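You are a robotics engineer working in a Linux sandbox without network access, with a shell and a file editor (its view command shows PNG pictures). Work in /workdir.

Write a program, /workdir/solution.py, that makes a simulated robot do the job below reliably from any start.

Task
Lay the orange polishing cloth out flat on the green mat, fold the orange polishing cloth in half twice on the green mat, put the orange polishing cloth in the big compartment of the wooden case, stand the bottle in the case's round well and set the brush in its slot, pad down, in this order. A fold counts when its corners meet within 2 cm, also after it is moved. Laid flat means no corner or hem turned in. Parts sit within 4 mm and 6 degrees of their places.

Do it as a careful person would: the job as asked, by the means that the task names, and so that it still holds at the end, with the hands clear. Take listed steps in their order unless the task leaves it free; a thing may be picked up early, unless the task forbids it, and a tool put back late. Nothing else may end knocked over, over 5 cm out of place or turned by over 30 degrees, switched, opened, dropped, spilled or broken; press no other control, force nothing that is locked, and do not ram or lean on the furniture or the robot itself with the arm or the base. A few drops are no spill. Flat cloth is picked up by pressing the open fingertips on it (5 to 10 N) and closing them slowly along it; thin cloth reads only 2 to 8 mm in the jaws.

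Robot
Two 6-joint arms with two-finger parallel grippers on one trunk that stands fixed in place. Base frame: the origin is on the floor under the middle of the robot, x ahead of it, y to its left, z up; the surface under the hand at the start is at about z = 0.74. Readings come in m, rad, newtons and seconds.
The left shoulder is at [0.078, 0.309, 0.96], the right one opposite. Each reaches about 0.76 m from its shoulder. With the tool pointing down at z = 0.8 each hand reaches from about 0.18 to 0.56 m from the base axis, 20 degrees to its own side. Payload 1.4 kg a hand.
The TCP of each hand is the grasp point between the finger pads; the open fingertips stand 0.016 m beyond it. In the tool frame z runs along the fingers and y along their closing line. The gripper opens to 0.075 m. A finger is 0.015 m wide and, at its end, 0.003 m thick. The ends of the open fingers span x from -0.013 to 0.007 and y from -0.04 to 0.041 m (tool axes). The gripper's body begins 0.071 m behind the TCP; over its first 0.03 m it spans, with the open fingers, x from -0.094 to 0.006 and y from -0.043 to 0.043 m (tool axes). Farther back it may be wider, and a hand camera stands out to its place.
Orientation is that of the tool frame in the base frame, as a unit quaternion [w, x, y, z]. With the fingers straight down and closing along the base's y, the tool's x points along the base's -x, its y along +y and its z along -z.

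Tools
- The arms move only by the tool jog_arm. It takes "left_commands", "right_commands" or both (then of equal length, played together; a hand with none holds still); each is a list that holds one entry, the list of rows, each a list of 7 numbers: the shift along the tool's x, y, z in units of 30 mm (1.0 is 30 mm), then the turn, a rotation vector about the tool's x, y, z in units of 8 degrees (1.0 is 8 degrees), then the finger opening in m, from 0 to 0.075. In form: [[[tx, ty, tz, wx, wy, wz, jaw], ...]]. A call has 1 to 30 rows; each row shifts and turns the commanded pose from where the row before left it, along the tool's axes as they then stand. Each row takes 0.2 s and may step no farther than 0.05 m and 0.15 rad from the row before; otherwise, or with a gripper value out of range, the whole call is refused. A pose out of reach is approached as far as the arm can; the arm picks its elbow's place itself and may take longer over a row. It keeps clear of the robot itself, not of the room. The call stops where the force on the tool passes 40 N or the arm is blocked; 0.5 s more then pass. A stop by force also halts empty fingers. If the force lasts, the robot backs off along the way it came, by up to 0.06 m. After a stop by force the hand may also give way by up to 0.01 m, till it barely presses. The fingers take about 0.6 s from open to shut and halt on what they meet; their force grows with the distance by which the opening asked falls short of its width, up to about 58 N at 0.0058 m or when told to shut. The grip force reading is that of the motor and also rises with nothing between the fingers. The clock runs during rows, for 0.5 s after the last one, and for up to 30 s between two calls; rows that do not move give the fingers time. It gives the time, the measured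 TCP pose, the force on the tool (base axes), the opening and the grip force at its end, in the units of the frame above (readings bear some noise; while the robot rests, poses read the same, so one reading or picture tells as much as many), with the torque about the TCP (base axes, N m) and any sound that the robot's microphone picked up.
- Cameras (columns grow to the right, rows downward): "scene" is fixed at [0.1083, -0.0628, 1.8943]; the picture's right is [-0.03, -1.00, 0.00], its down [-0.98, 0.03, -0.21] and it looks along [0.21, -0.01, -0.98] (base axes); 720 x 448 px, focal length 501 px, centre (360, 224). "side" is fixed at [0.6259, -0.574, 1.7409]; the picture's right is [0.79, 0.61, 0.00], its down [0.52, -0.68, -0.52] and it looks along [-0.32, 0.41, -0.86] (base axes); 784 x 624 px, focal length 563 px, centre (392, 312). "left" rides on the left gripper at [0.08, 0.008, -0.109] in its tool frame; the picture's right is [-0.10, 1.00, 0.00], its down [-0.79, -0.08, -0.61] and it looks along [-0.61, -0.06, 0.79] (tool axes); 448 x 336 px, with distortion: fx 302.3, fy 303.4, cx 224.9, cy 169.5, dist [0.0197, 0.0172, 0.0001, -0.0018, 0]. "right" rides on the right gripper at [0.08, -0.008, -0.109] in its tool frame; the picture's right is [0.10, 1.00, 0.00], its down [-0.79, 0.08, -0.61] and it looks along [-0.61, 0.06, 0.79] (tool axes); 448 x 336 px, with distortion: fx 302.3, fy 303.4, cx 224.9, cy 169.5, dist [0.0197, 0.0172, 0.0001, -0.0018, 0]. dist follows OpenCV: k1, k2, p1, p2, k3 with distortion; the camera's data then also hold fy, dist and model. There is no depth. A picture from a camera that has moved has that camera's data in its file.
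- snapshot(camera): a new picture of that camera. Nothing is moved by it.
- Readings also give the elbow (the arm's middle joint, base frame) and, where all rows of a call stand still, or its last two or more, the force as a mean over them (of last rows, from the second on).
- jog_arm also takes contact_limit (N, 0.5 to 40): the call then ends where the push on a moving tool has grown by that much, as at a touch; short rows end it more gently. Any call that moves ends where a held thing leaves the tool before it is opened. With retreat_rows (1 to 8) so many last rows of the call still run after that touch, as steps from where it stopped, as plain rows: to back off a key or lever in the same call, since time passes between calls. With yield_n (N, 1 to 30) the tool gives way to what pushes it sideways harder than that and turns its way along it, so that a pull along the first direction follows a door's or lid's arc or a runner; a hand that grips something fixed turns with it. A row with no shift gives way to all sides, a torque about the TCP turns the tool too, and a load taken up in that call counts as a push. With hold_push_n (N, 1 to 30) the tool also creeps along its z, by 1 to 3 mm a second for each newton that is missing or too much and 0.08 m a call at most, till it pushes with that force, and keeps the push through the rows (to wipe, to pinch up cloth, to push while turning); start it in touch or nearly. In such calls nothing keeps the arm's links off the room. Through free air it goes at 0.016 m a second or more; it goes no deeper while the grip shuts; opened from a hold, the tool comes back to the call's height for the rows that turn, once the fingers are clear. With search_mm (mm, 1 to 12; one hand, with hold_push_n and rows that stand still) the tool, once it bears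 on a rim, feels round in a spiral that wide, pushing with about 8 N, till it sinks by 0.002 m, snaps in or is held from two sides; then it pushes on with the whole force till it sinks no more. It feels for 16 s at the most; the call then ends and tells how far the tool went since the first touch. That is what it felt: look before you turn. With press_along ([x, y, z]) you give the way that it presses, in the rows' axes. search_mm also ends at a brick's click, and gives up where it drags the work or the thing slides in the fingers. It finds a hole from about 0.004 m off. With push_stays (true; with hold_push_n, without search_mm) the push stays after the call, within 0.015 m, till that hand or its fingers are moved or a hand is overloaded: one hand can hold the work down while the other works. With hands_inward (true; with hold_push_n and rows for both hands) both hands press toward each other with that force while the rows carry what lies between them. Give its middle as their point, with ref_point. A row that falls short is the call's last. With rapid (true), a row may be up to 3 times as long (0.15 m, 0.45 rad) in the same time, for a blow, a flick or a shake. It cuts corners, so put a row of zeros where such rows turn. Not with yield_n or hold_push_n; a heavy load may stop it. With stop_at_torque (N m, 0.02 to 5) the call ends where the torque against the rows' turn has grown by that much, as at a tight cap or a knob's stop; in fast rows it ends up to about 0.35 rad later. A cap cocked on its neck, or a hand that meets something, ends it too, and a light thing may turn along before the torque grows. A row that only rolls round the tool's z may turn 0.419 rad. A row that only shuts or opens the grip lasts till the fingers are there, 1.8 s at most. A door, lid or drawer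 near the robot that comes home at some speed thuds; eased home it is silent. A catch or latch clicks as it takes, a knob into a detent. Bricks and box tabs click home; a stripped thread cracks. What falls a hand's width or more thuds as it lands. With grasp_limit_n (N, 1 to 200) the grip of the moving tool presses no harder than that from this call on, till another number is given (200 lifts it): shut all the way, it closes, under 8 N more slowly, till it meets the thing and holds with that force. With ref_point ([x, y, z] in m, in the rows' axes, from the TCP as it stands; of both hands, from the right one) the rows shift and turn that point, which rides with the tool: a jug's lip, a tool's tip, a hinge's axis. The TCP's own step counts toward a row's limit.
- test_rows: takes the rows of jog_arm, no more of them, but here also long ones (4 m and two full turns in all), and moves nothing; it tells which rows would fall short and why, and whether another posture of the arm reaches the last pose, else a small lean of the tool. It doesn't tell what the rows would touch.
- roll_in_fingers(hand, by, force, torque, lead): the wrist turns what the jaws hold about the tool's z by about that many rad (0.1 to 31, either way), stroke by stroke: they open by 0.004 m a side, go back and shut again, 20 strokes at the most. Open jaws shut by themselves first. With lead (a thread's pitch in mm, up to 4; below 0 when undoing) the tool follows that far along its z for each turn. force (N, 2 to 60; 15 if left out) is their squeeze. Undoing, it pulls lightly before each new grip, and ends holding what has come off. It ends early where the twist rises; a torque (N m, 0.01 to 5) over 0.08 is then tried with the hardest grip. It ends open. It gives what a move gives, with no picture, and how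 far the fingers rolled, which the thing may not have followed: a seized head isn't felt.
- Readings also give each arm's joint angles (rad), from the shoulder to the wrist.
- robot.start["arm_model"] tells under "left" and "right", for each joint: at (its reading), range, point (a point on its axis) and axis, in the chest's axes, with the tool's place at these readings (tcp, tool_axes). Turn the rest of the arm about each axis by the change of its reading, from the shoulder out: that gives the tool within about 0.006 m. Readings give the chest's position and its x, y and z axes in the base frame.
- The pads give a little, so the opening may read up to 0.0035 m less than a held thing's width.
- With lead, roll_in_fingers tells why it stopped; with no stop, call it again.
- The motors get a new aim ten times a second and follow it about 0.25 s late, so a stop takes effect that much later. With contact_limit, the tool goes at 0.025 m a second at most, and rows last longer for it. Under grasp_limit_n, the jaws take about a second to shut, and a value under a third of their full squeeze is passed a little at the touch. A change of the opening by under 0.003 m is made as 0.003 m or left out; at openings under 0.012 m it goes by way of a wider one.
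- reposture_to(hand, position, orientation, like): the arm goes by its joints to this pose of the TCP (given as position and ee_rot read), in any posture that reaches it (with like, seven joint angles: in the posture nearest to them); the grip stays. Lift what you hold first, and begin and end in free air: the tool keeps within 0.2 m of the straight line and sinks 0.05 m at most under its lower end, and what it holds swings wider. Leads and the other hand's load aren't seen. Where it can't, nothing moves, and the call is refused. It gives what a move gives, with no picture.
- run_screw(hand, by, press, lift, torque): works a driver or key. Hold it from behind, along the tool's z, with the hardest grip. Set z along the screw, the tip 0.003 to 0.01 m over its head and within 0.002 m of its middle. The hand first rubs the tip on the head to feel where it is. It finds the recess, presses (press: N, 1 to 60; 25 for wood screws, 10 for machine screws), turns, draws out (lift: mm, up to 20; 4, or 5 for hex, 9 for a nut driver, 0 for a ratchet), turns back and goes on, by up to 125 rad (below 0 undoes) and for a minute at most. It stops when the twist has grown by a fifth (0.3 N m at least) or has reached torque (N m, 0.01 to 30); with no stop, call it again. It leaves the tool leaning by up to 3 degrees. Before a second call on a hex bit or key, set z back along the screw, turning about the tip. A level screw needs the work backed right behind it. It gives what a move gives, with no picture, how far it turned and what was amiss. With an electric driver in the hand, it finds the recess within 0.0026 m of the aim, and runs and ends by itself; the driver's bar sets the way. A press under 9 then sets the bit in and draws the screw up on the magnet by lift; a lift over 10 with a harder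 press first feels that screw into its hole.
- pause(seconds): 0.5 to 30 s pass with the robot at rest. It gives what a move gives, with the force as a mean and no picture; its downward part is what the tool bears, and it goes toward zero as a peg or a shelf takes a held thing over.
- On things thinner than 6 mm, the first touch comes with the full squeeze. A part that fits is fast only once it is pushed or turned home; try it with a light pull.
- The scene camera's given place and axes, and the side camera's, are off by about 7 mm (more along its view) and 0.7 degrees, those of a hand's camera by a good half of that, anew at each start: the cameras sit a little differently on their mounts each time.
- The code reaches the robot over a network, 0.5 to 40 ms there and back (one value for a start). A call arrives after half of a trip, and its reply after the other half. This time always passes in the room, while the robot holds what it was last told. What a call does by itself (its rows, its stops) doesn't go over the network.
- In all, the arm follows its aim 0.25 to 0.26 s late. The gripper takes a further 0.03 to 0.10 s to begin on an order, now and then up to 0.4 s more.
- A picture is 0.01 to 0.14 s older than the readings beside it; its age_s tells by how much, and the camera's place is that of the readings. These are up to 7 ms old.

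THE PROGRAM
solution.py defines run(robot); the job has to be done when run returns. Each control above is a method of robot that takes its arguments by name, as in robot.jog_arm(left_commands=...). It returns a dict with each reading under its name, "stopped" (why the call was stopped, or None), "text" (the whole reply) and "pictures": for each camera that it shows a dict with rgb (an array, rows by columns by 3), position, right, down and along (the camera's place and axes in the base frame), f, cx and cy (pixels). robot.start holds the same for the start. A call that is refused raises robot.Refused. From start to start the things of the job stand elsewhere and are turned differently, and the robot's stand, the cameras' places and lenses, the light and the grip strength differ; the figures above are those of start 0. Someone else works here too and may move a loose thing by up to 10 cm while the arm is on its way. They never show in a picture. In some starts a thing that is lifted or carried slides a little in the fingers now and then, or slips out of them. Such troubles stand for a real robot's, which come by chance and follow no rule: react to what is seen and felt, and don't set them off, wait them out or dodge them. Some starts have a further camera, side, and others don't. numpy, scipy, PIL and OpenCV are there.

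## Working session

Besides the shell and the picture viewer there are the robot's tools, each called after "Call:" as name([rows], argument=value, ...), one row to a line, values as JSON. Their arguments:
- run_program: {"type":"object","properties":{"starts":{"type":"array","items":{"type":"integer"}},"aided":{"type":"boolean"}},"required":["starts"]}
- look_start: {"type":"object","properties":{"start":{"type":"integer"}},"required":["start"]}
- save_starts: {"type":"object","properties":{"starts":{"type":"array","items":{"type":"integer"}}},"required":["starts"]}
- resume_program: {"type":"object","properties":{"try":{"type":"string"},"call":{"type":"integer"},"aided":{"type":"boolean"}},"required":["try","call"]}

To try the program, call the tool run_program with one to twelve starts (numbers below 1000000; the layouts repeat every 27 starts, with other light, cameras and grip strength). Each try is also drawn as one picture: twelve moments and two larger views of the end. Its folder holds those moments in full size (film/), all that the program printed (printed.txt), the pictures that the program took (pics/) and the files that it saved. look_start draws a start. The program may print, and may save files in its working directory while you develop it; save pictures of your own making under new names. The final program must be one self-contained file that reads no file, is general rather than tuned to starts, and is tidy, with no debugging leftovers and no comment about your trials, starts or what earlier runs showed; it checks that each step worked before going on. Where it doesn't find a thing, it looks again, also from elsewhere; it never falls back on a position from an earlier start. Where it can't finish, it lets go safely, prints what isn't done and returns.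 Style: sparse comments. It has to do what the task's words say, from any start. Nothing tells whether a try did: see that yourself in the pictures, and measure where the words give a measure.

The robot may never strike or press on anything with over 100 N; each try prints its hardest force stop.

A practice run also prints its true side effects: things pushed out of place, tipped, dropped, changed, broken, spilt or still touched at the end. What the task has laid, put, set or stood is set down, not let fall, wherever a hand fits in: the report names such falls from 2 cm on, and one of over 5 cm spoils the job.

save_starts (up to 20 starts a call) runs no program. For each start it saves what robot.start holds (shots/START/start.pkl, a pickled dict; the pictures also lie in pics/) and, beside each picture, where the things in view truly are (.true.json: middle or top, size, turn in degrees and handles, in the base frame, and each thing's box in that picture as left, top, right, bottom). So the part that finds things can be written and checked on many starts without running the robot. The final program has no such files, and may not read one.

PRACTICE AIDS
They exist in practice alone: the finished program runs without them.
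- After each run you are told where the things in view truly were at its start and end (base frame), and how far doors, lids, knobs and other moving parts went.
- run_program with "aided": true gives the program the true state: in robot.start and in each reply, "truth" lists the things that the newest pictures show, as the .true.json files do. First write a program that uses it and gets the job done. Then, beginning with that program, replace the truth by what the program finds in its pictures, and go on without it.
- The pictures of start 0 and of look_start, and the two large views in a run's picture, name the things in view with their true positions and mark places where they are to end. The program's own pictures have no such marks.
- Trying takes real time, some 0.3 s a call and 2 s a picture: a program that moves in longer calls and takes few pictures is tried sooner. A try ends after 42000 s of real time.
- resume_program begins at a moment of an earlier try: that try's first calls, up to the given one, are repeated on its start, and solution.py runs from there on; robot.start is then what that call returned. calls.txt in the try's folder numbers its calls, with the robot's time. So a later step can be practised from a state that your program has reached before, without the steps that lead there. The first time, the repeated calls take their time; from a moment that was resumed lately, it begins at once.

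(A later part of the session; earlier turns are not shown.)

Call:
run_program(starts=[1000,1001,1002,1003,1004,1005,1006,1007,1008,1009,1010,1011])

```text
start 1000: the program ran to its end; ended at 474 s after 317 calls; force stops 0; side effects: none; picture: runs/270_start1000/film.png
truly, at the start (base frame, m): orange polishing cloth middle [0.497, -0.466, 0.757], its own corners [[0.425, -0.378, 0.741], [0.483, -0.442, 0.741], [0.597, -0.46, 0.741], [0.466, -0.53, 0.741]], 27% lying open; green mat top [0.525, -0.155, 0.74], turned -90.0 degrees; big compartment of the wooden case top [0.485, 0.198, 0.75], turned -90.0 degrees; cleaner bottle middle [0.554, 0.421, 0.789], turned 162.0 degrees; record brush middle [0.449, 0.332, 0.76], turned -81.0 degrees; cleaning job tray middle [0.485, 0.21, 0.747], turned -90.0 degrees; wooden case middle [0.485, 0.168, 0.758], turned -90.0 degrees
truly, at the end (base frame, m): orange polishing cloth middle [0.474, 0.192, 0.753], its own corners [[0.527, 0.127, 0.752], [0.523, 0.13, 0.751], [0.531, 0.13, 0.761], [0.529, 0.127, 0.761]], 27% lying open; green mat top [0.525, -0.155, 0.74], turned -90.0 degrees; big compartment of the wooden case top [0.48, 0.197, 0.75], turned -91.0 degrees; cleaner bottle middle [0.533, 0.081, 0.799], turned 122.0 degrees; record brush middle [0.449, 0.082, 0.765], turned -92.0 degrees; cleaning job tray middle [0.484, 0.21, 0.747], turned -90.0 degrees; wooden case middle [0.479, 0.167, 0.758], turned -91.0 degrees
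truly, parts that move: channel one fader slides from 0 (shut) to 70 (open) mm: 0 at the start, 0 to 0 on the way, 0 at the end; channel two fader slides from 0 (shut) to 70 (open) mm: 8 at the start, 8 to 8 on the way, 8 at the end; channel three fader slides from 0 (shut) to 70 (open) mm: 4 at the start, 4 to 4 on the way, 4 at the end; channel four fader slides from 0 (shut) to 70 (open) mm: 0 at the start, 0 to 0 on the way, 0 at the end
The cloth, the bottle and the brush are in the case.

start 1001: the program ran to its end; ended at 5105 s after 2894 calls; force stops 1, the hardest at 47 N; side effects: none; picture: runs/270_start1001/film.png
truly, at the start (base frame, m): orange polishing cloth middle [0.508, -0.236, 0.757], its own corners [[0.471, -0.147, 0.741], [0.516, -0.216, 0.741], [0.597, -0.288, 0.741], [0.5, -0.174, 0.776]], 23% lying open; green mat top [0.525, -0.005, 0.74], turned -90.0 degrees; big compartment of the wooden case top [0.485, 0.348, 0.75], turned -90.0 degrees; cleaner bottle middle [0.54, 0.547, 0.789], turned 124.0 degrees; record brush middle [0.449, 0.482, 0.76], turned -81.0 degrees; cleaning job tray middle [0.485, 0.36, 0.747], turned -90.0 degrees; wooden case middle [0.485, 0.318, 0.758], turned -90.0 degrees
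truly, at the end (base frame, m): orange polishing cloth middle [0.478, 0.008, 0.746], its own corners [[0.574, 0.138, 0.741], [0.56, -0.115, 0.741], [0.443, -0.111, 0.742], [0.441, 0.111, 0.744]], 64% lying open; green mat top [0.525, -0.005, 0.74], turned -90.0 degrees; big compartment of the wooden case top [0.485, 0.348, 0.75], turned -90.0 degrees; cleaner bottle middle [0.54, 0.547, 0.789], turned 124.0 degrees; record brush middle [0.449, 0.482, 0.76], turned -81.0 degrees; cleaning job tray middle [0.485, 0.36, 0.747], turned -90.0 degrees; wooden case middle [0.485, 0.318, 0.758], turned -90.0 degrees; channel one fader middle [0.485, -0.648, 0.789], slid to 0.0 (shut 0.0, open 0.07); channel two fader middle [0.481, -0.678, 0.789], slid to 0.008 (shut 0.0, open 0.07); channel three fader middle [0.466, -0.705, 0.789], slid to 0.004 (shut 0.0, open 0.07); channel four fader middle [0.451, -0.731, 0.789], slid to 0.0 (shut 0.0, open 0.07); channel five fader middle [0.447, -0.762, 0.789], slid to 0.008 (shut 0.0, open 0.07); channel six fader middle [0.432, -0.788, 0.789], slid to 0.004 (shut 0.0, open 0.07)
truly, parts that move: channel one fader slides from 0 (shut) to 70 (open) mm: 0 at the start, 0 to 0 on the way, 0 at the end; channel two fader slides from 0 (shut) to 70 (open) mm: 8 at the start, 8 to 8 on the way, 8 at the end; channel three fader slides from 0 (shut) to 70 (open) mm: 4 at the start, 4 to 4 on the way, 4 at the end; channel four fader slides from 0 (shut) to 70 (open) mm: 0 at the start, 0 to 0 on the way, 0 at the end; channel five fader slides from 0 (shut) to 70 (open) mm: 8 at the start, 8 to 8 on the way, 8 at the end; channel six fader slides from 0 (shut) to 70 (open) mm: 4 at the start, 4 to 4 on the way, 4 at the end
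Spreading the cloth anew: the corners do not meet
Not put away: the cloth, the bottle and the brush (the cloth would not lie flat).

start 1002: the program ran to its end; ended at 503 s after 335 calls; force stops 0; side effects: none; picture: runs/270_start1002/film.png
truly, at the start (base frame, m): orange polishing cloth middle [0.541, -0.464, 0.759], its own corners [[0.508, -0.372, 0.741], [0.549, -0.44, 0.741], [0.622, -0.532, 0.741], [0.56, -0.426, 0.76]], 24% lying open; green mat top [0.525, -0.155, 0.74], turned -90.0 degrees; big compartment of the wooden case top [0.485, 0.198, 0.75], turned -90.0 degrees; cleaner bottle middle [0.576, 0.42, 0.789], turned 148.0 degrees; record brush middle [0.449, 0.332, 0.76], turned -81.0 degrees; cleaning job tray middle [0.485, 0.21, 0.747], turned -90.0 degrees; wooden case middle [0.485, 0.168, 0.758], turned -90.0 degrees
truly, at the end (base frame, m): orange polishing cloth middle [0.484, 0.198, 0.753], its own corners [[0.538, 0.136, 0.755], [0.546, 0.138, 0.753], [0.547, 0.141, 0.758], [0.538, 0.139, 0.751]], 26% lying open; green mat top [0.525, -0.155, 0.74], turned -90.0 degrees; big compartment of the wooden case top [0.482, 0.198, 0.75], turned -91.0 degrees; cleaner bottle middle [0.536, 0.082, 0.799], turned 110.0 degrees; record brush middle [0.452, 0.083, 0.765], turned -91.0 degrees; cleaning job tray middle [0.485, 0.21, 0.747], turned -90.0 degrees; wooden case middle [0.481, 0.168, 0.758], turned -91.0 degrees
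truly, parts that move: channel one fader slides from 0 (shut) to 70 (open) mm: 0 at the start, 0 to 0 on the way, 0 at the end; channel two fader slides from 0 (shut) to 70 (open) mm: 8 at the start, 8 to 8 on the way, 8 at the end; channel three fader slides from 0 (shut) to 70 (open) mm: 4 at the start, 4 to 4 on the way, 4 at the end; channel four fader slides from 0 (shut) to 70 (open) mm: 0 at the start, 0 to 0 on the way, 0 at the end; channel five fader slides from 0 (shut) to 70 (open) mm: 8 at the start, 8 to 8 on the way, 8 at the end; channel six fader slides from 0 (shut) to 70 (open) mm: 4 at the start, 4 to 4 on the way, 4 at the end; effect fader slides from 0 (shut) to 70 (open) mm: 0 at the start, 0 to 0 on the way, 0 at the end
The cloth, the bottle and the brush are in the case.

start 1003: the program ran to its end; ended at 701 s after 440 calls; force stops 0; side effects: none; picture: runs/270_start1003/film.png
truly, at the start (base frame, m): orange polishing cloth middle [0.378, -0.489, 0.755], its own corners [[0.387, -0.373, 0.741], [0.389, -0.451, 0.741], [0.441, -0.556, 0.741], [0.405, -0.584, 0.741]], 24% lying open; green mat top [0.475, -0.155, 0.74], turned -90.0 degrees; big compartment of the wooden case top [0.435, 0.198, 0.75], turned -90.0 degrees; cleaner bottle middle [0.5, 0.448, 0.789], turned -172.0 degrees; record brush middle [0.399, 0.332, 0.76], turned -81.0 degrees; cleaning job tray middle [0.435, 0.21, 0.747], turned -90.0 degrees; wooden case middle [0.435, 0.168, 0.758], turned -90.0 degrees
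truly, at the end (base frame, m): orange polishing cloth middle [0.433, 0.2, 0.753], its own corners [[0.483, 0.146, 0.77], [0.486, 0.137, 0.751], [0.486, 0.135, 0.752], [0.491, 0.137, 0.76]], 26% lying open; green mat top [0.475, -0.155, 0.74], turned -90.0 degrees; big compartment of the wooden case top [0.432, 0.198, 0.75], turned -91.0 degrees; cleaner bottle middle [0.486, 0.082, 0.799], turned 142.0 degrees; record brush middle [0.403, 0.082, 0.765], turned -91.0 degrees; cleaning job tray middle [0.435, 0.21, 0.747], turned -90.0 degrees; wooden case middle [0.431, 0.168, 0.758], turned -91.0 degrees; channel one fader middle [0.434, -0.797, 0.789], slid to 0.0 (shut 0.0, open 0.07)
truly, parts that move: channel one fader slides from 0 (shut) to 70 (open) mm: 0 at the start, 0 to 0 on the way, 0 at the end; channel two fader slides from 0 (shut) to 70 (open) mm: 8 at the start, 8 to 8 on the way, 8 at the end; channel three fader slides from 0 (shut) to 70 (open) mm: 4 at the start, 4 to 4 on the way, 4 at the end; channel four fader slides from 0 (shut) to 70 (open) mm: 0 at the start, 0 to 0 on the way, 0 at the end; channel five fader slides from 0 (shut) to 70 (open) mm: 8 at the start, 8 to 8 on the way, 8 at the end; channel six fader slides from 0 (shut) to 70 (open) mm: 4 at the start, 4 to 4 on the way, 4 at the end; effect fader slides from 0 (shut) to 70 (open) mm: 0 at the start, 0 to 0 on the way, 0 at the end; rack amplifier master knob turns from -135 (shut) to 135 (open) degrees: 60 at the start, 60 to 60 on the way, 60 at the end
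The cloth, the bottle and the brush are in the case.

start 1004: the program ran to its end; ended at 1478 s after 892 calls; force stops 0; side effects: none; picture: runs/270_start1004/film.png
truly, at the start (base frame, m): orange polishing cloth middle [0.467, -0.252, 0.757], its own corners [[0.46, -0.149, 0.741], [0.478, -0.227, 0.741], [0.525, -0.346, 0.741], [0.504, -0.221, 0.75]], 23% lying open; green mat top [0.475, 0.045, 0.74], turned -90.0 degrees; big compartment of the wooden case top [0.435, 0.398, 0.75], turned -90.0 degrees; cleaner bottle middle [0.495, 0.646, 0.789], turned -20.0 degrees; record brush middle [0.399, 0.532, 0.76], turned -81.0 degrees; cleaning job tray middle [0.435, 0.41, 0.747], turned -90.0 degrees; wooden case middle [0.435, 0.368, 0.758], turned -90.0 degrees
truly, at the end (base frame, m): orange polishing cloth middle [0.437, 0.406, 0.753], its own corners [[0.5, 0.347, 0.761], [0.496, 0.348, 0.75], [0.496, 0.349, 0.752], [0.5, 0.348, 0.752]], 27% lying open; green mat top [0.475, 0.045, 0.74], turned -90.0 degrees; big compartment of the wooden case top [0.433, 0.398, 0.75], turned -91.0 degrees; cleaner bottle middle [0.486, 0.283, 0.799], turned -61.0 degrees; record brush middle [0.405, 0.283, 0.765], turned -91.0 degrees; cleaning job tray middle [0.435, 0.41, 0.747], turned -90.0 degrees; wooden case middle [0.432, 0.368, 0.758], turned -91.0 degrees; channel one fader middle [0.435, -0.597, 0.789], slid to 0.0 (shut 0.0, open 0.07); channel two fader middle [0.431, -0.628, 0.789], slid to 0.008 (shut 0.0, open 0.07); channel three fader middle [0.416, -0.655, 0.789], slid to 0.004 (shut 0.0, open 0.07); channel four fader middle [0.401, -0.681, 0.789], slid to 0.0 (shut 0.0, open 0.07); channel five fader middle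 [0.397, -0.712, 0.789], slid to 0.008 (shut 0.0, open 0.07); channel six fader middle [0.382, -0.738, 0.789], slid to 0.004 (shut 0.0, open 0.07); effect fader middle [0.367, -0.764, 0.789], slid to 0.0 (shut 0.0, open 0.07); group fader middle [0.354, -0.796, 0.789], slid to 0.0 (shut 0.0, open 0.07)
truly, parts that move: channel one fader slides from 0 (shut) to 70 (open) mm: 0 at the start, 0 to 0 on the way, 0 at the end; channel two fader slides from 0 (shut) to 70 (open) mm: 8 at the start, 8 to 8 on the way, 8 at the end; channel three fader slides from 0 (shut) to 70 (open) mm: 4 at the start, 4 to 4 on the way, 4 at the end; channel four fader slides from 0 (shut) to 70 (open) mm: 0 at the start, 0 to 0 on the way, 0 at the end; channel five fader slides from 0 (shut) to 70 (open) mm: 8 at the start, 8 to 8 on the way, 8 at the end; channel six fader slides from 0 (shut) to 70 (open) mm: 4 at the start, 4 to 4 on the way, 4 at the end; effect fader slides from 0 (shut) to 70 (open) mm: 0 at the start, 0 to 0 on the way, 0 at the end; group fader slides from 0 (shut) to 70 (open) mm: 0 at the start, 0 to 0 on the way, 0 at the end
Trying again: the left hand lost its hold
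Spreading the cloth anew: the cloth does not lie folded in the case
The cloth, the bottle and the brush are in the case.

start 1005: the program ran to its end; ended at 1814 s after 1035 calls; force stops 0; side effects: none; picture: runs/270_start1005/film.png
truly, at the start (base frame, m): orange polishing cloth middle [0.467, -0.399, 0.757], its own corners [[0.415, -0.306, 0.741], [0.476, -0.368, 0.741], [0.572, -0.44, 0.741], [0.403, -0.442, 0.741]], 30% lying open; green mat top [0.475, -0.105, 0.74], turned -90.0 degrees; big compartment of the wooden case top [0.435, 0.248, 0.75], turned -90.0 degrees; cleaner bottle middle [0.499, 0.487, 0.789], turned 25.0 degrees; record brush middle [0.399, 0.382, 0.76], turned -81.0 degrees; cleaning job tray middle [0.435, 0.26, 0.747], turned -90.0 degrees; wooden case middle [0.435, 0.218, 0.758], turned -90.0 degrees
truly, at the end (base frame, m): orange polishing cloth middle [0.438, 0.257, 0.753], its own corners [[0.498, 0.199, 0.751], [0.496, 0.2, 0.761], [0.496, 0.195, 0.758], [0.498, 0.199, 0.758]], 26% lying open; green mat top [0.475, -0.105, 0.74], turned -90.0 degrees; big compartment of the wooden case top [0.433, 0.248, 0.75], turned -91.0 degrees; cleaner bottle middle [0.488, 0.132, 0.799], turned -20.0 degrees; record brush middle [0.404, 0.132, 0.765], turned -91.0 degrees; cleaning job tray middle [0.435, 0.26, 0.747], turned -90.0 degrees; wooden case middle [0.433, 0.218, 0.758], turned -91.0 degrees; channel one fader middle [0.434, -0.747, 0.789], slid to 0.0 (shut 0.0, open 0.07); channel two fader middle [0.431, -0.778, 0.789], slid to 0.008 (shut 0.0, open 0.07); channel three fader middle [0.416, -0.805, 0.789], slid to 0.004 (shut 0.0, open 0.07)
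truly, parts that move: channel one fader slides from 0 (shut) to 70 (open) mm: 0 at the start, 0 to 0 on the way, 0 at the end; channel two fader slides from 0 (shut) to 70 (open) mm: 8 at the start, 8 to 8 on the way, 8 at the end; channel three fader slides from 0 (shut) to 70 (open) mm: 4 at the start, 4 to 4 on the way, 4 at the end; channel four fader slides from 0 (shut) to 70 (open) mm: 0 at the start, 0 to 0 on the way, 0 at the end; channel five fader slides from 0 (shut) to 70 (open) mm: 8 at the start, 8 to 8 on the way, 8 at the end; channel six fader slides from 0 (shut) to 70 (open) mm: 4 at the start, 4 to 4 on the way, 4 at the end
Spreading the cloth anew: the cloth does not lie folded in the case
The cloth, the bottle and the brush are in the case.

start 1006: the program ran to its end; ended at 2446 s after 1373 calls; force stops 0; side effects: none; picture: runs/270_start1006/film.png
truly, at the start (base frame, m): orange polishing cloth middle [0.47, -0.497, 0.753], its own corners [[0.458, -0.385, 0.741], [0.485, -0.473, 0.741], [0.568, -0.554, 0.741], [0.371, -0.53, 0.741]], 36% lying open; green mat top [0.525, -0.155, 0.74], turned -90.0 degrees; big compartment of the wooden case top [0.485, 0.198, 0.75], turned -90.0 degrees; cleaner bottle middle [0.528, 0.438, 0.789], turned 37.0 degrees; record brush middle [0.449, 0.332, 0.76], turned -81.0 degrees; cleaning job tray middle [0.485, 0.21, 0.747], turned -90.0 degrees; wooden case middle [0.485, 0.168, 0.758], turned -90.0 degrees
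truly, at the end (base frame, m): orange polishing cloth middle [0.485, 0.2, 0.753], its own corners [[0.545, 0.137, 0.753], [0.543, 0.142, 0.751], [0.544, 0.144, 0.751], [0.543, 0.142, 0.768]], 27% lying open; green mat top [0.525, -0.155, 0.74], turned -90.0 degrees; big compartment of the wooden case top [0.481, 0.198, 0.75], turned -91.0 degrees; cleaner bottle middle [0.535, 0.081, 0.799], turned -6.0 degrees; record brush middle [0.451, 0.083, 0.765], turned -92.0 degrees; cleaning job tray middle [0.485, 0.21, 0.747], turned -90.0 degrees; wooden case middle [0.481, 0.168, 0.758], turned -91.0 degrees
truly, parts that move: channel one fader slides from 0 (shut) to 70 (open) mm: 0 at the start, 0 to 0 on the way, 0 at the end; channel two fader slides from 0 (shut) to 70 (open) mm: 8 at the start, 8 to 8 on the way, 8 at the end; channel three fader slides from 0 (shut) to 70 (open) mm: 4 at the start, 4 to 4 on the way, 4 at the end; channel four fader slides from 0 (shut) to 70 (open) mm: 0 at the start, 0 to 0 on the way, 0 at the end; channel five fader slides from 0 (shut) to 70 (open) mm: 8 at the start, 8 to 8 on the way, 8 at the end; channel six fader slides from 0 (shut) to 70 (open) mm: 4 at the start, 4 to 4 on the way, 4 at the end; effect fader slides from 0 (shut) to 70 (open) mm: 0 at the start, 0 to 0 on the way, 0 at the end; rack amplifier power switch turns from -13 (shut) to 13 (open) degrees: -13 at the start, -13 to -13 on the way, -13 at the end
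Spreading the cloth anew: the cloth lies askew
Spreading the cloth anew: the corners do not meet
The cloth, the bottle and the brush are in the case.

start 1007: the program ran to its end; ended at 967 s after 613 calls; force stops 0; side effects: none; picture: runs/270_start1007/film.png
truly, at the start (base frame, m): orange polishing cloth middle [0.462, -0.384, 0.754], its own corners [[0.44, -0.281, 0.741], [0.47, -0.356, 0.741], [0.56, -0.475, 0.741], [0.374, -0.395, 0.741]], 35% lying open; green mat top [0.425, -0.055, 0.74], turned -90.0 degrees; big compartment of the wooden case top [0.385, 0.298, 0.75], turned -90.0 degrees; cleaner bottle middle [0.453, 0.544, 0.789], turned -13.0 degrees; record brush middle [0.349, 0.432, 0.76], turned -81.0 degrees; cleaning job tray middle [0.385, 0.31, 0.747], turned -90.0 degrees; wooden case middle [0.385, 0.268, 0.758], turned -90.0 degrees
truly, at the end (base frame, m): orange polishing cloth middle [0.381, 0.294, 0.753], its own corners [[0.434, 0.233, 0.752], [0.438, 0.227, 0.754], [0.438, 0.23, 0.762], [0.433, 0.235, 0.75]], 26% lying open; green mat top [0.425, -0.055, 0.74], turned -90.0 degrees; big compartment of the wooden case top [0.382, 0.297, 0.75], turned -91.0 degrees; cleaner bottle middle [0.435, 0.182, 0.799], turned -63.0 degrees; record brush middle [0.352, 0.183, 0.765], turned -91.0 degrees; cleaning job tray middle [0.385, 0.31, 0.747], turned -90.0 degrees; wooden case middle [0.381, 0.267, 0.758], turned -91.0 degrees; channel one fader middle [0.385, -0.697, 0.789], slid to 0.0 (shut 0.0, open 0.07); channel two fader middle [0.381, -0.728, 0.789], slid to 0.008 (shut 0.0, open 0.07); channel three fader middle [0.366, -0.754, 0.789], slid to 0.004 (shut 0.0, open 0.07); channel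 four fader middle [0.351, -0.781, 0.789], slid to 0.0 (shut 0.0, open 0.07)
truly, parts that move: channel one fader slides from 0 (shut) to 70 (open) mm: 0 at the start, 0 to 0 on the way, 0 at the end; channel two fader slides from 0 (shut) to 70 (open) mm: 8 at the start, 8 to 8 on the way, 8 at the end; channel three fader slides from 0 (shut) to 70 (open) mm: 4 at the start, 4 to 4 on the way, 4 at the end; channel four fader slides from 0 (shut) to 70 (open) mm: 0 at the start, 0 to 0 on the way, 0 at the end
Spreading the cloth anew: the corners do not meet
The cloth, the bottle and the brush are in the case.

start 1008: the program ran to its end; ended at 2543 s after 1573 calls; force stops 0; side effects: none; picture: runs/270_start1008/film.png
truly, at the start (base frame, m): orange polishing cloth middle [0.479, -0.374, 0.756], its own corners [[0.497, -0.263, 0.741], [0.505, -0.345, 0.741], [0.541, -0.465, 0.741], [0.406, -0.353, 0.741]], 30% lying open; green mat top [0.525, -0.105, 0.74], turned -90.0 degrees; big compartment of the wooden case top [0.485, 0.248, 0.75], turned -90.0 degrees; cleaner bottle middle [0.486, 0.496, 0.789], turned -94.0 degrees; record brush middle [0.449, 0.382, 0.76], turned -81.0 degrees; cleaning job tray middle [0.485, 0.26, 0.747], turned -90.0 degrees; wooden case middle [0.485, 0.218, 0.758], turned -90.0 degrees
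truly, at the end (base frame, m): orange polishing cloth middle [0.483, 0.25, 0.753], its own corners [[0.546, 0.197, 0.762], [0.542, 0.192, 0.752], [0.542, 0.192, 0.751], [0.544, 0.201, 0.762]], 26% lying open; green mat top [0.525, -0.105, 0.74], turned -90.0 degrees; big compartment of the wooden case top [0.482, 0.247, 0.75], turned -91.0 degrees; cleaner bottle middle [0.537, 0.132, 0.799], turned -138.0 degrees; record brush middle [0.454, 0.132, 0.765], turned -91.0 degrees; cleaning job tray middle [0.485, 0.26, 0.747], turned -90.0 degrees; wooden case middle [0.482, 0.217, 0.758], turned -91.0 degrees; channel one fader middle [0.484, -0.748, 0.789], slid to 0.0 (shut 0.0, open 0.07)
truly, parts that move: channel one fader slides from 0 (shut) to 70 (open) mm: 0 at the start, 0 to 0 on the way, 0 at the end
Spreading the cloth anew: the hands did not get hold of the cloth
Spreading the cloth anew: the hands did not get hold of the cloth
Spreading the cloth anew: the corners do not meet
Spreading the cloth anew: the corners do not meet
The cloth, the bottle and the brush are in the case.

start 1009: the program ran to its end; ended at 5115 s after 3055 calls; force stops 0; side effects: none; picture: runs/270_start1009/film.png
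truly, at the start (base frame, m): orange polishing cloth middle [0.471, -0.449, 0.757], its own corners [[0.434, -0.355, 0.741], [0.466, -0.429, 0.741], [0.555, -0.503, 0.741], [0.5, -0.4, 0.745]], 27% lying open; green mat top [0.475, -0.105, 0.74], turned -90.0 degrees; big compartment of the wooden case top [0.435, 0.248, 0.75], turned -90.0 degrees; cleaner bottle middle [0.495, 0.382, 0.794], turned -75.0 degrees; record brush middle [0.399, 0.382, 0.76], turned -81.0 degrees; cleaning job tray middle [0.435, 0.26, 0.747], turned -90.0 degrees; wooden case middle [0.435, 0.218, 0.758], turned -90.0 degrees
truly, at the end (base frame, m): orange polishing cloth middle [0.428, -0.06, 0.745], its own corners [[0.512, -0.219, 0.75], [0.521, 0.018, 0.749], [0.342, 0.083, 0.747], [0.425, -0.05, 0.741]], 66% lying open; green mat top [0.475, -0.105, 0.74], turned -90.0 degrees; big compartment of the wooden case top [0.435, 0.248, 0.75], turned -90.0 degrees; cleaner bottle middle [0.495, 0.382, 0.794], turned -75.0 degrees; record brush middle [0.399, 0.382, 0.76], turned -81.0 degrees; cleaning job tray middle [0.435, 0.26, 0.747], turned -90.0 degrees; wooden case middle [0.435, 0.218, 0.758], turned -90.0 degrees; channel one fader middle [0.434, -0.747, 0.789], slid to 0.0 (shut 0.0, open 0.07); channel two fader middle [0.431, -0.778, 0.789], slid to 0.008 (shut 0.0, open 0.07)
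truly, parts that move: channel one fader slides from 0 (shut) to 70 (open) mm: 0 at the start, 0 to 0 on the way, 0 at the end; channel two fader slides from 0 (shut) to 70 (open) mm: 8 at the start, 8 to 8 on the way, 8 at the end; channel three fader slides from 0 (shut) to 70 (open) mm: 4 at the start, 4 to 4 on the way, 4 at the end; channel four fader slides from 0 (shut) to 70 (open) mm: 0 at the start, 0 to 0 on the way, 0 at the end
Spreading the cloth anew: the corners do not meet
Spreading the cloth anew: the corners do not meet
Spreading the cloth anew: the corners do not meet
Spreading the cloth anew: the corners do not meet
Spreading the cloth anew: the corners do not meet
Spreading the cloth anew: the corners do not meet
Spreading the cloth anew: the corners do not meet
Spreading the cloth anew: the cloth lies askew
Spreading the cloth anew: the cloth lies askew
Spreading the cloth anew: the cloth lies askew
Trying again: the hands did not get hold of the corners
Not put away: the cloth, the bottle and the brush (the cloth would not lie flat).

start 1010: the program ran to its end; ended at 3270 s after 1969 calls; force stops 0; side effects: none; picture: runs/270_start1010/film.png
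truly, at the start (base frame, m): orange polishing cloth middle [0.415, -0.523, 0.706], its own corners [[0.407, -0.431, 0.752], [0.432, -0.469, 0.741], [0.438, -0.526, 0.598], [0.376, -0.551, 0.62]], 15% lying open; green mat top [0.475, -0.105, 0.74], turned -90.0 degrees; big compartment of the wooden case top [0.435, 0.248, 0.75], turned -90.0 degrees; cleaner bottle middle [0.444, 0.488, 0.789], turned -121.0 degrees; record brush middle [0.399, 0.382, 0.76], turned -81.0 degrees; cleaning job tray middle [0.435, 0.26, 0.747], turned -90.0 degrees; wooden case middle [0.435, 0.218, 0.758], turned -90.0 degrees
truly, at the end (base frame, m): orange polishing cloth middle [0.433, 0.253, 0.754], its own corners [[0.499, 0.192, 0.761], [0.477, 0.194, 0.75], [0.476, 0.194, 0.751], [0.497, 0.186, 0.751]], 28% lying open; green mat top [0.475, -0.105, 0.74], turned -90.0 degrees; big compartment of the wooden case top [0.433, 0.247, 0.75], turned -91.0 degrees; cleaner bottle middle [0.488, 0.132, 0.799], turned -167.0 degrees; record brush middle [0.405, 0.132, 0.765], turned -91.0 degrees; cleaning job tray middle [0.435, 0.26, 0.747], turned -90.0 degrees; wooden case middle [0.432, 0.217, 0.758], turned -91.0 degrees; channel one fader middle [0.434, -0.747, 0.789], slid to 0.0 (shut 0.0, open 0.07); channel two fader middle [0.431, -0.778, 0.789], slid to 0.008 (shut 0.0, open 0.07)
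truly, parts that move: channel one fader slides from 0 (shut) to 70 (open) mm: 0 at the start, 0 to 0 on the way, 0 at the end; channel two fader slides from 0 (shut) to 70 (open) mm: 8 at the start, 8 to 8 on the way, 8 at the end; channel three fader slides from 0 (shut) to 70 (open) mm: 4 at the start, 4 to 4 on the way, 4 at the end
Spreading the cloth anew: the corners do not meet
Spreading the cloth anew: the corners do not meet
Trying again: the right hand lost its hold
Spreading the cloth anew: the corners do not meet
Spreading the cloth anew: the cloth lies askew
Spreading the cloth anew: the corners do not meet
Spreading the cloth anew: the corners do not meet
The cloth, the bottle and the brush are in the case.

start 1011: the program ran to its end; ended at 4505 s after 2807 calls; force stops 1, the hardest at 40 N; side effects: none; picture: runs/270_start1011/film.png
truly, at the start (base frame, m): orange polishing cloth middle [0.416, -0.271, 0.757], its own corners [[0.419, -0.165, 0.741], [0.415, -0.247, 0.741], [0.467, -0.361, 0.741], [0.456, -0.253, 0.741]], 25% lying open; green mat top [0.475, -0.005, 0.74], turned -90.0 degrees; big compartment of the wooden case top [0.435, 0.348, 0.75], turned -90.0 degrees; cleaner bottle middle [0.472, 0.583, 0.789], turned -25.0 degrees; record brush middle [0.399, 0.482, 0.76], turned -81.0 degrees; cleaning job tray middle [0.435, 0.36, 0.747], turned -90.0 degrees; wooden case middle [0.435, 0.318, 0.758], turned -90.0 degrees
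truly, at the end (base frame, m): orange polishing cloth middle [0.426, 0.342, 0.754], its own corners [[0.476, 0.274, 0.756], [0.475, 0.271, 0.756], [0.478, 0.279, 0.751], [0.479, 0.28, 0.751]], 27% lying open; green mat top [0.475, -0.005, 0.74], turned -90.0 degrees; big compartment of the wooden case top [0.433, 0.348, 0.75], turned -91.0 degrees; cleaner bottle middle [0.488, 0.232, 0.799], turned -68.0 degrees; record brush middle [0.405, 0.233, 0.765], turned -91.0 degrees; cleaning job tray middle [0.435, 0.36, 0.747], turned -90.0 degrees; wooden case middle [0.432, 0.318, 0.758], turned -91.0 degrees; channel one fader middle [0.435, -0.647, 0.789], slid to 0.0 (shut 0.0, open 0.07); channel two fader middle [0.431, -0.678, 0.789], slid to 0.008 (shut 0.0, open 0.07); channel three fader middle [0.416, -0.705, 0.789], slid to 0.004 (shut 0.0, open 0.07); channel four fader middle [0.401, -0.731, 0.789], slid to 0.0 (shut 0.0, open 0.07); channel five fader middle [0.397, -0.762, 0.789], slid to 0.008 (shut 0.0, open 0.07); channel six fader middle [0.382, -0.788, 0.789], slid to 0.004 (shut 0.0, open 0.07); effect fader middle [0.367, -0.814, 0.789], slid to 0.0 (shut 0.0, open 0.07)
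truly, parts that move: channel one fader slides from 0 (shut) to 70 (open) mm: 0 at the start, 0 to 0 on the way, 0 at the end; channel two fader slides from 0 (shut) to 70 (open) mm: 8 at the start, 8 to 8 on the way, 8 at the end; channel three fader slides from 0 (shut) to 70 (open) mm: 4 at the start, 4 to 4 on the way, 4 at the end; channel four fader slides from 0 (shut) to 70 (open) mm: 0 at the start, 0 to 0 on the way, 0 at the end; channel five fader slides from 0 (shut) to 70 (open) mm: 8 at the start, 8 to 8 on the way, 8 at the end; channel six fader slides from 0 (shut) to 70 (open) mm: 4 at the start, 4 to 4 on the way, 4 at the end; effect fader slides from 0 (shut) to 70 (open) mm: 0 at the start, 0 to 0 on the way, 0 at the end
Spreading the cloth anew: the cloth does not lie folded in the case
Spreading the cloth anew: the corners do not meet
Spreading the cloth anew: the cloth does not lie folded in the case
Spreading the cloth anew: the cloth lies askew
Spreading the cloth anew: the cloth lies askew
Spreading the cloth anew: the corners do not meet
Spreading the cloth anew: the cloth lies askew
Spreading the cloth anew: the cloth lies askew
Spreading the cloth anew: the cloth lies askew
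Spreading the cloth anew: the cloth lies askew
Spreading the cloth anew: the cloth lies askew
Spreading the cloth anew: the cloth lies askew
Spreading the cloth anew: the cloth lies askew
Spreading the cloth anew: the cloth lies askew
Spreading the cloth anew: the cloth lies askew
Spreading the cloth anew: the cloth lies askew
Trying again: a move was cut short
The cloth, the bottle and the brush are in the case.
```

```bash
cd /workdir && for s in 1001 1009 1010 1011; do d=runs/270_start$s; echo $s $(ls $d) $(ls $d/pics | wc -l) $(ls $d/pics | tail -2); done; head -5 runs/270_start1001/calls.txt | cut -c1-300; sed -n '1000,1004p' runs/270_start1001/calls.txt | cut -c1-300; ls runs/270_start1001/pics | head -8; cat runs/270_start1001/pics/$(ls runs/270_start1001/pics | grep json | head -1) | head -c 700
```

```text
1001 calls.txt film film.png pics printed.txt solution.py 1594 989_left.json 989_left.png
1009 calls.txt film film.png pics printed.txt solution.py 1780 989_right.json 989_right.png
1010 calls.txt film film.png pics printed.txt solution.py 1172 997_side.json 997_side.png
1011 calls.txt film film.png pics printed.txt solution.py 1740 996_side.json 996_side.png
1 2.6 s jog_arm
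2 2.6 s snapshot
3 2.6 s snapshot
4 6.5 s jog_arm
5 6.5 s snapshot
1000 1702.7 s snapshot
1001 1702.7 s snapshot
1002 1707.0 s jog_arm
1003 1708.4 s jog_arm
1004 1710.1 s jog_arm
000_left.json
000_left.png
000_right.json
000_right.png
000_scene.json
000_scene.png
000_side.json
000_side.png
{"position": [0.1566, 0.5005, 1.0741], "right": [0.0956, 0.9954, 0.0133], "down": [0.7891, -0.0839, 0.6086], "along": [0.6069, -0.0477, -0.7934], "f": 302.3, "cx": 224.9, "cy": 169.5, "fy": 303.4, "dist": [0.0197, 0.0172, 0.0001, -0.0018, 0], "model": "radial", "age_s": 0.037}
```

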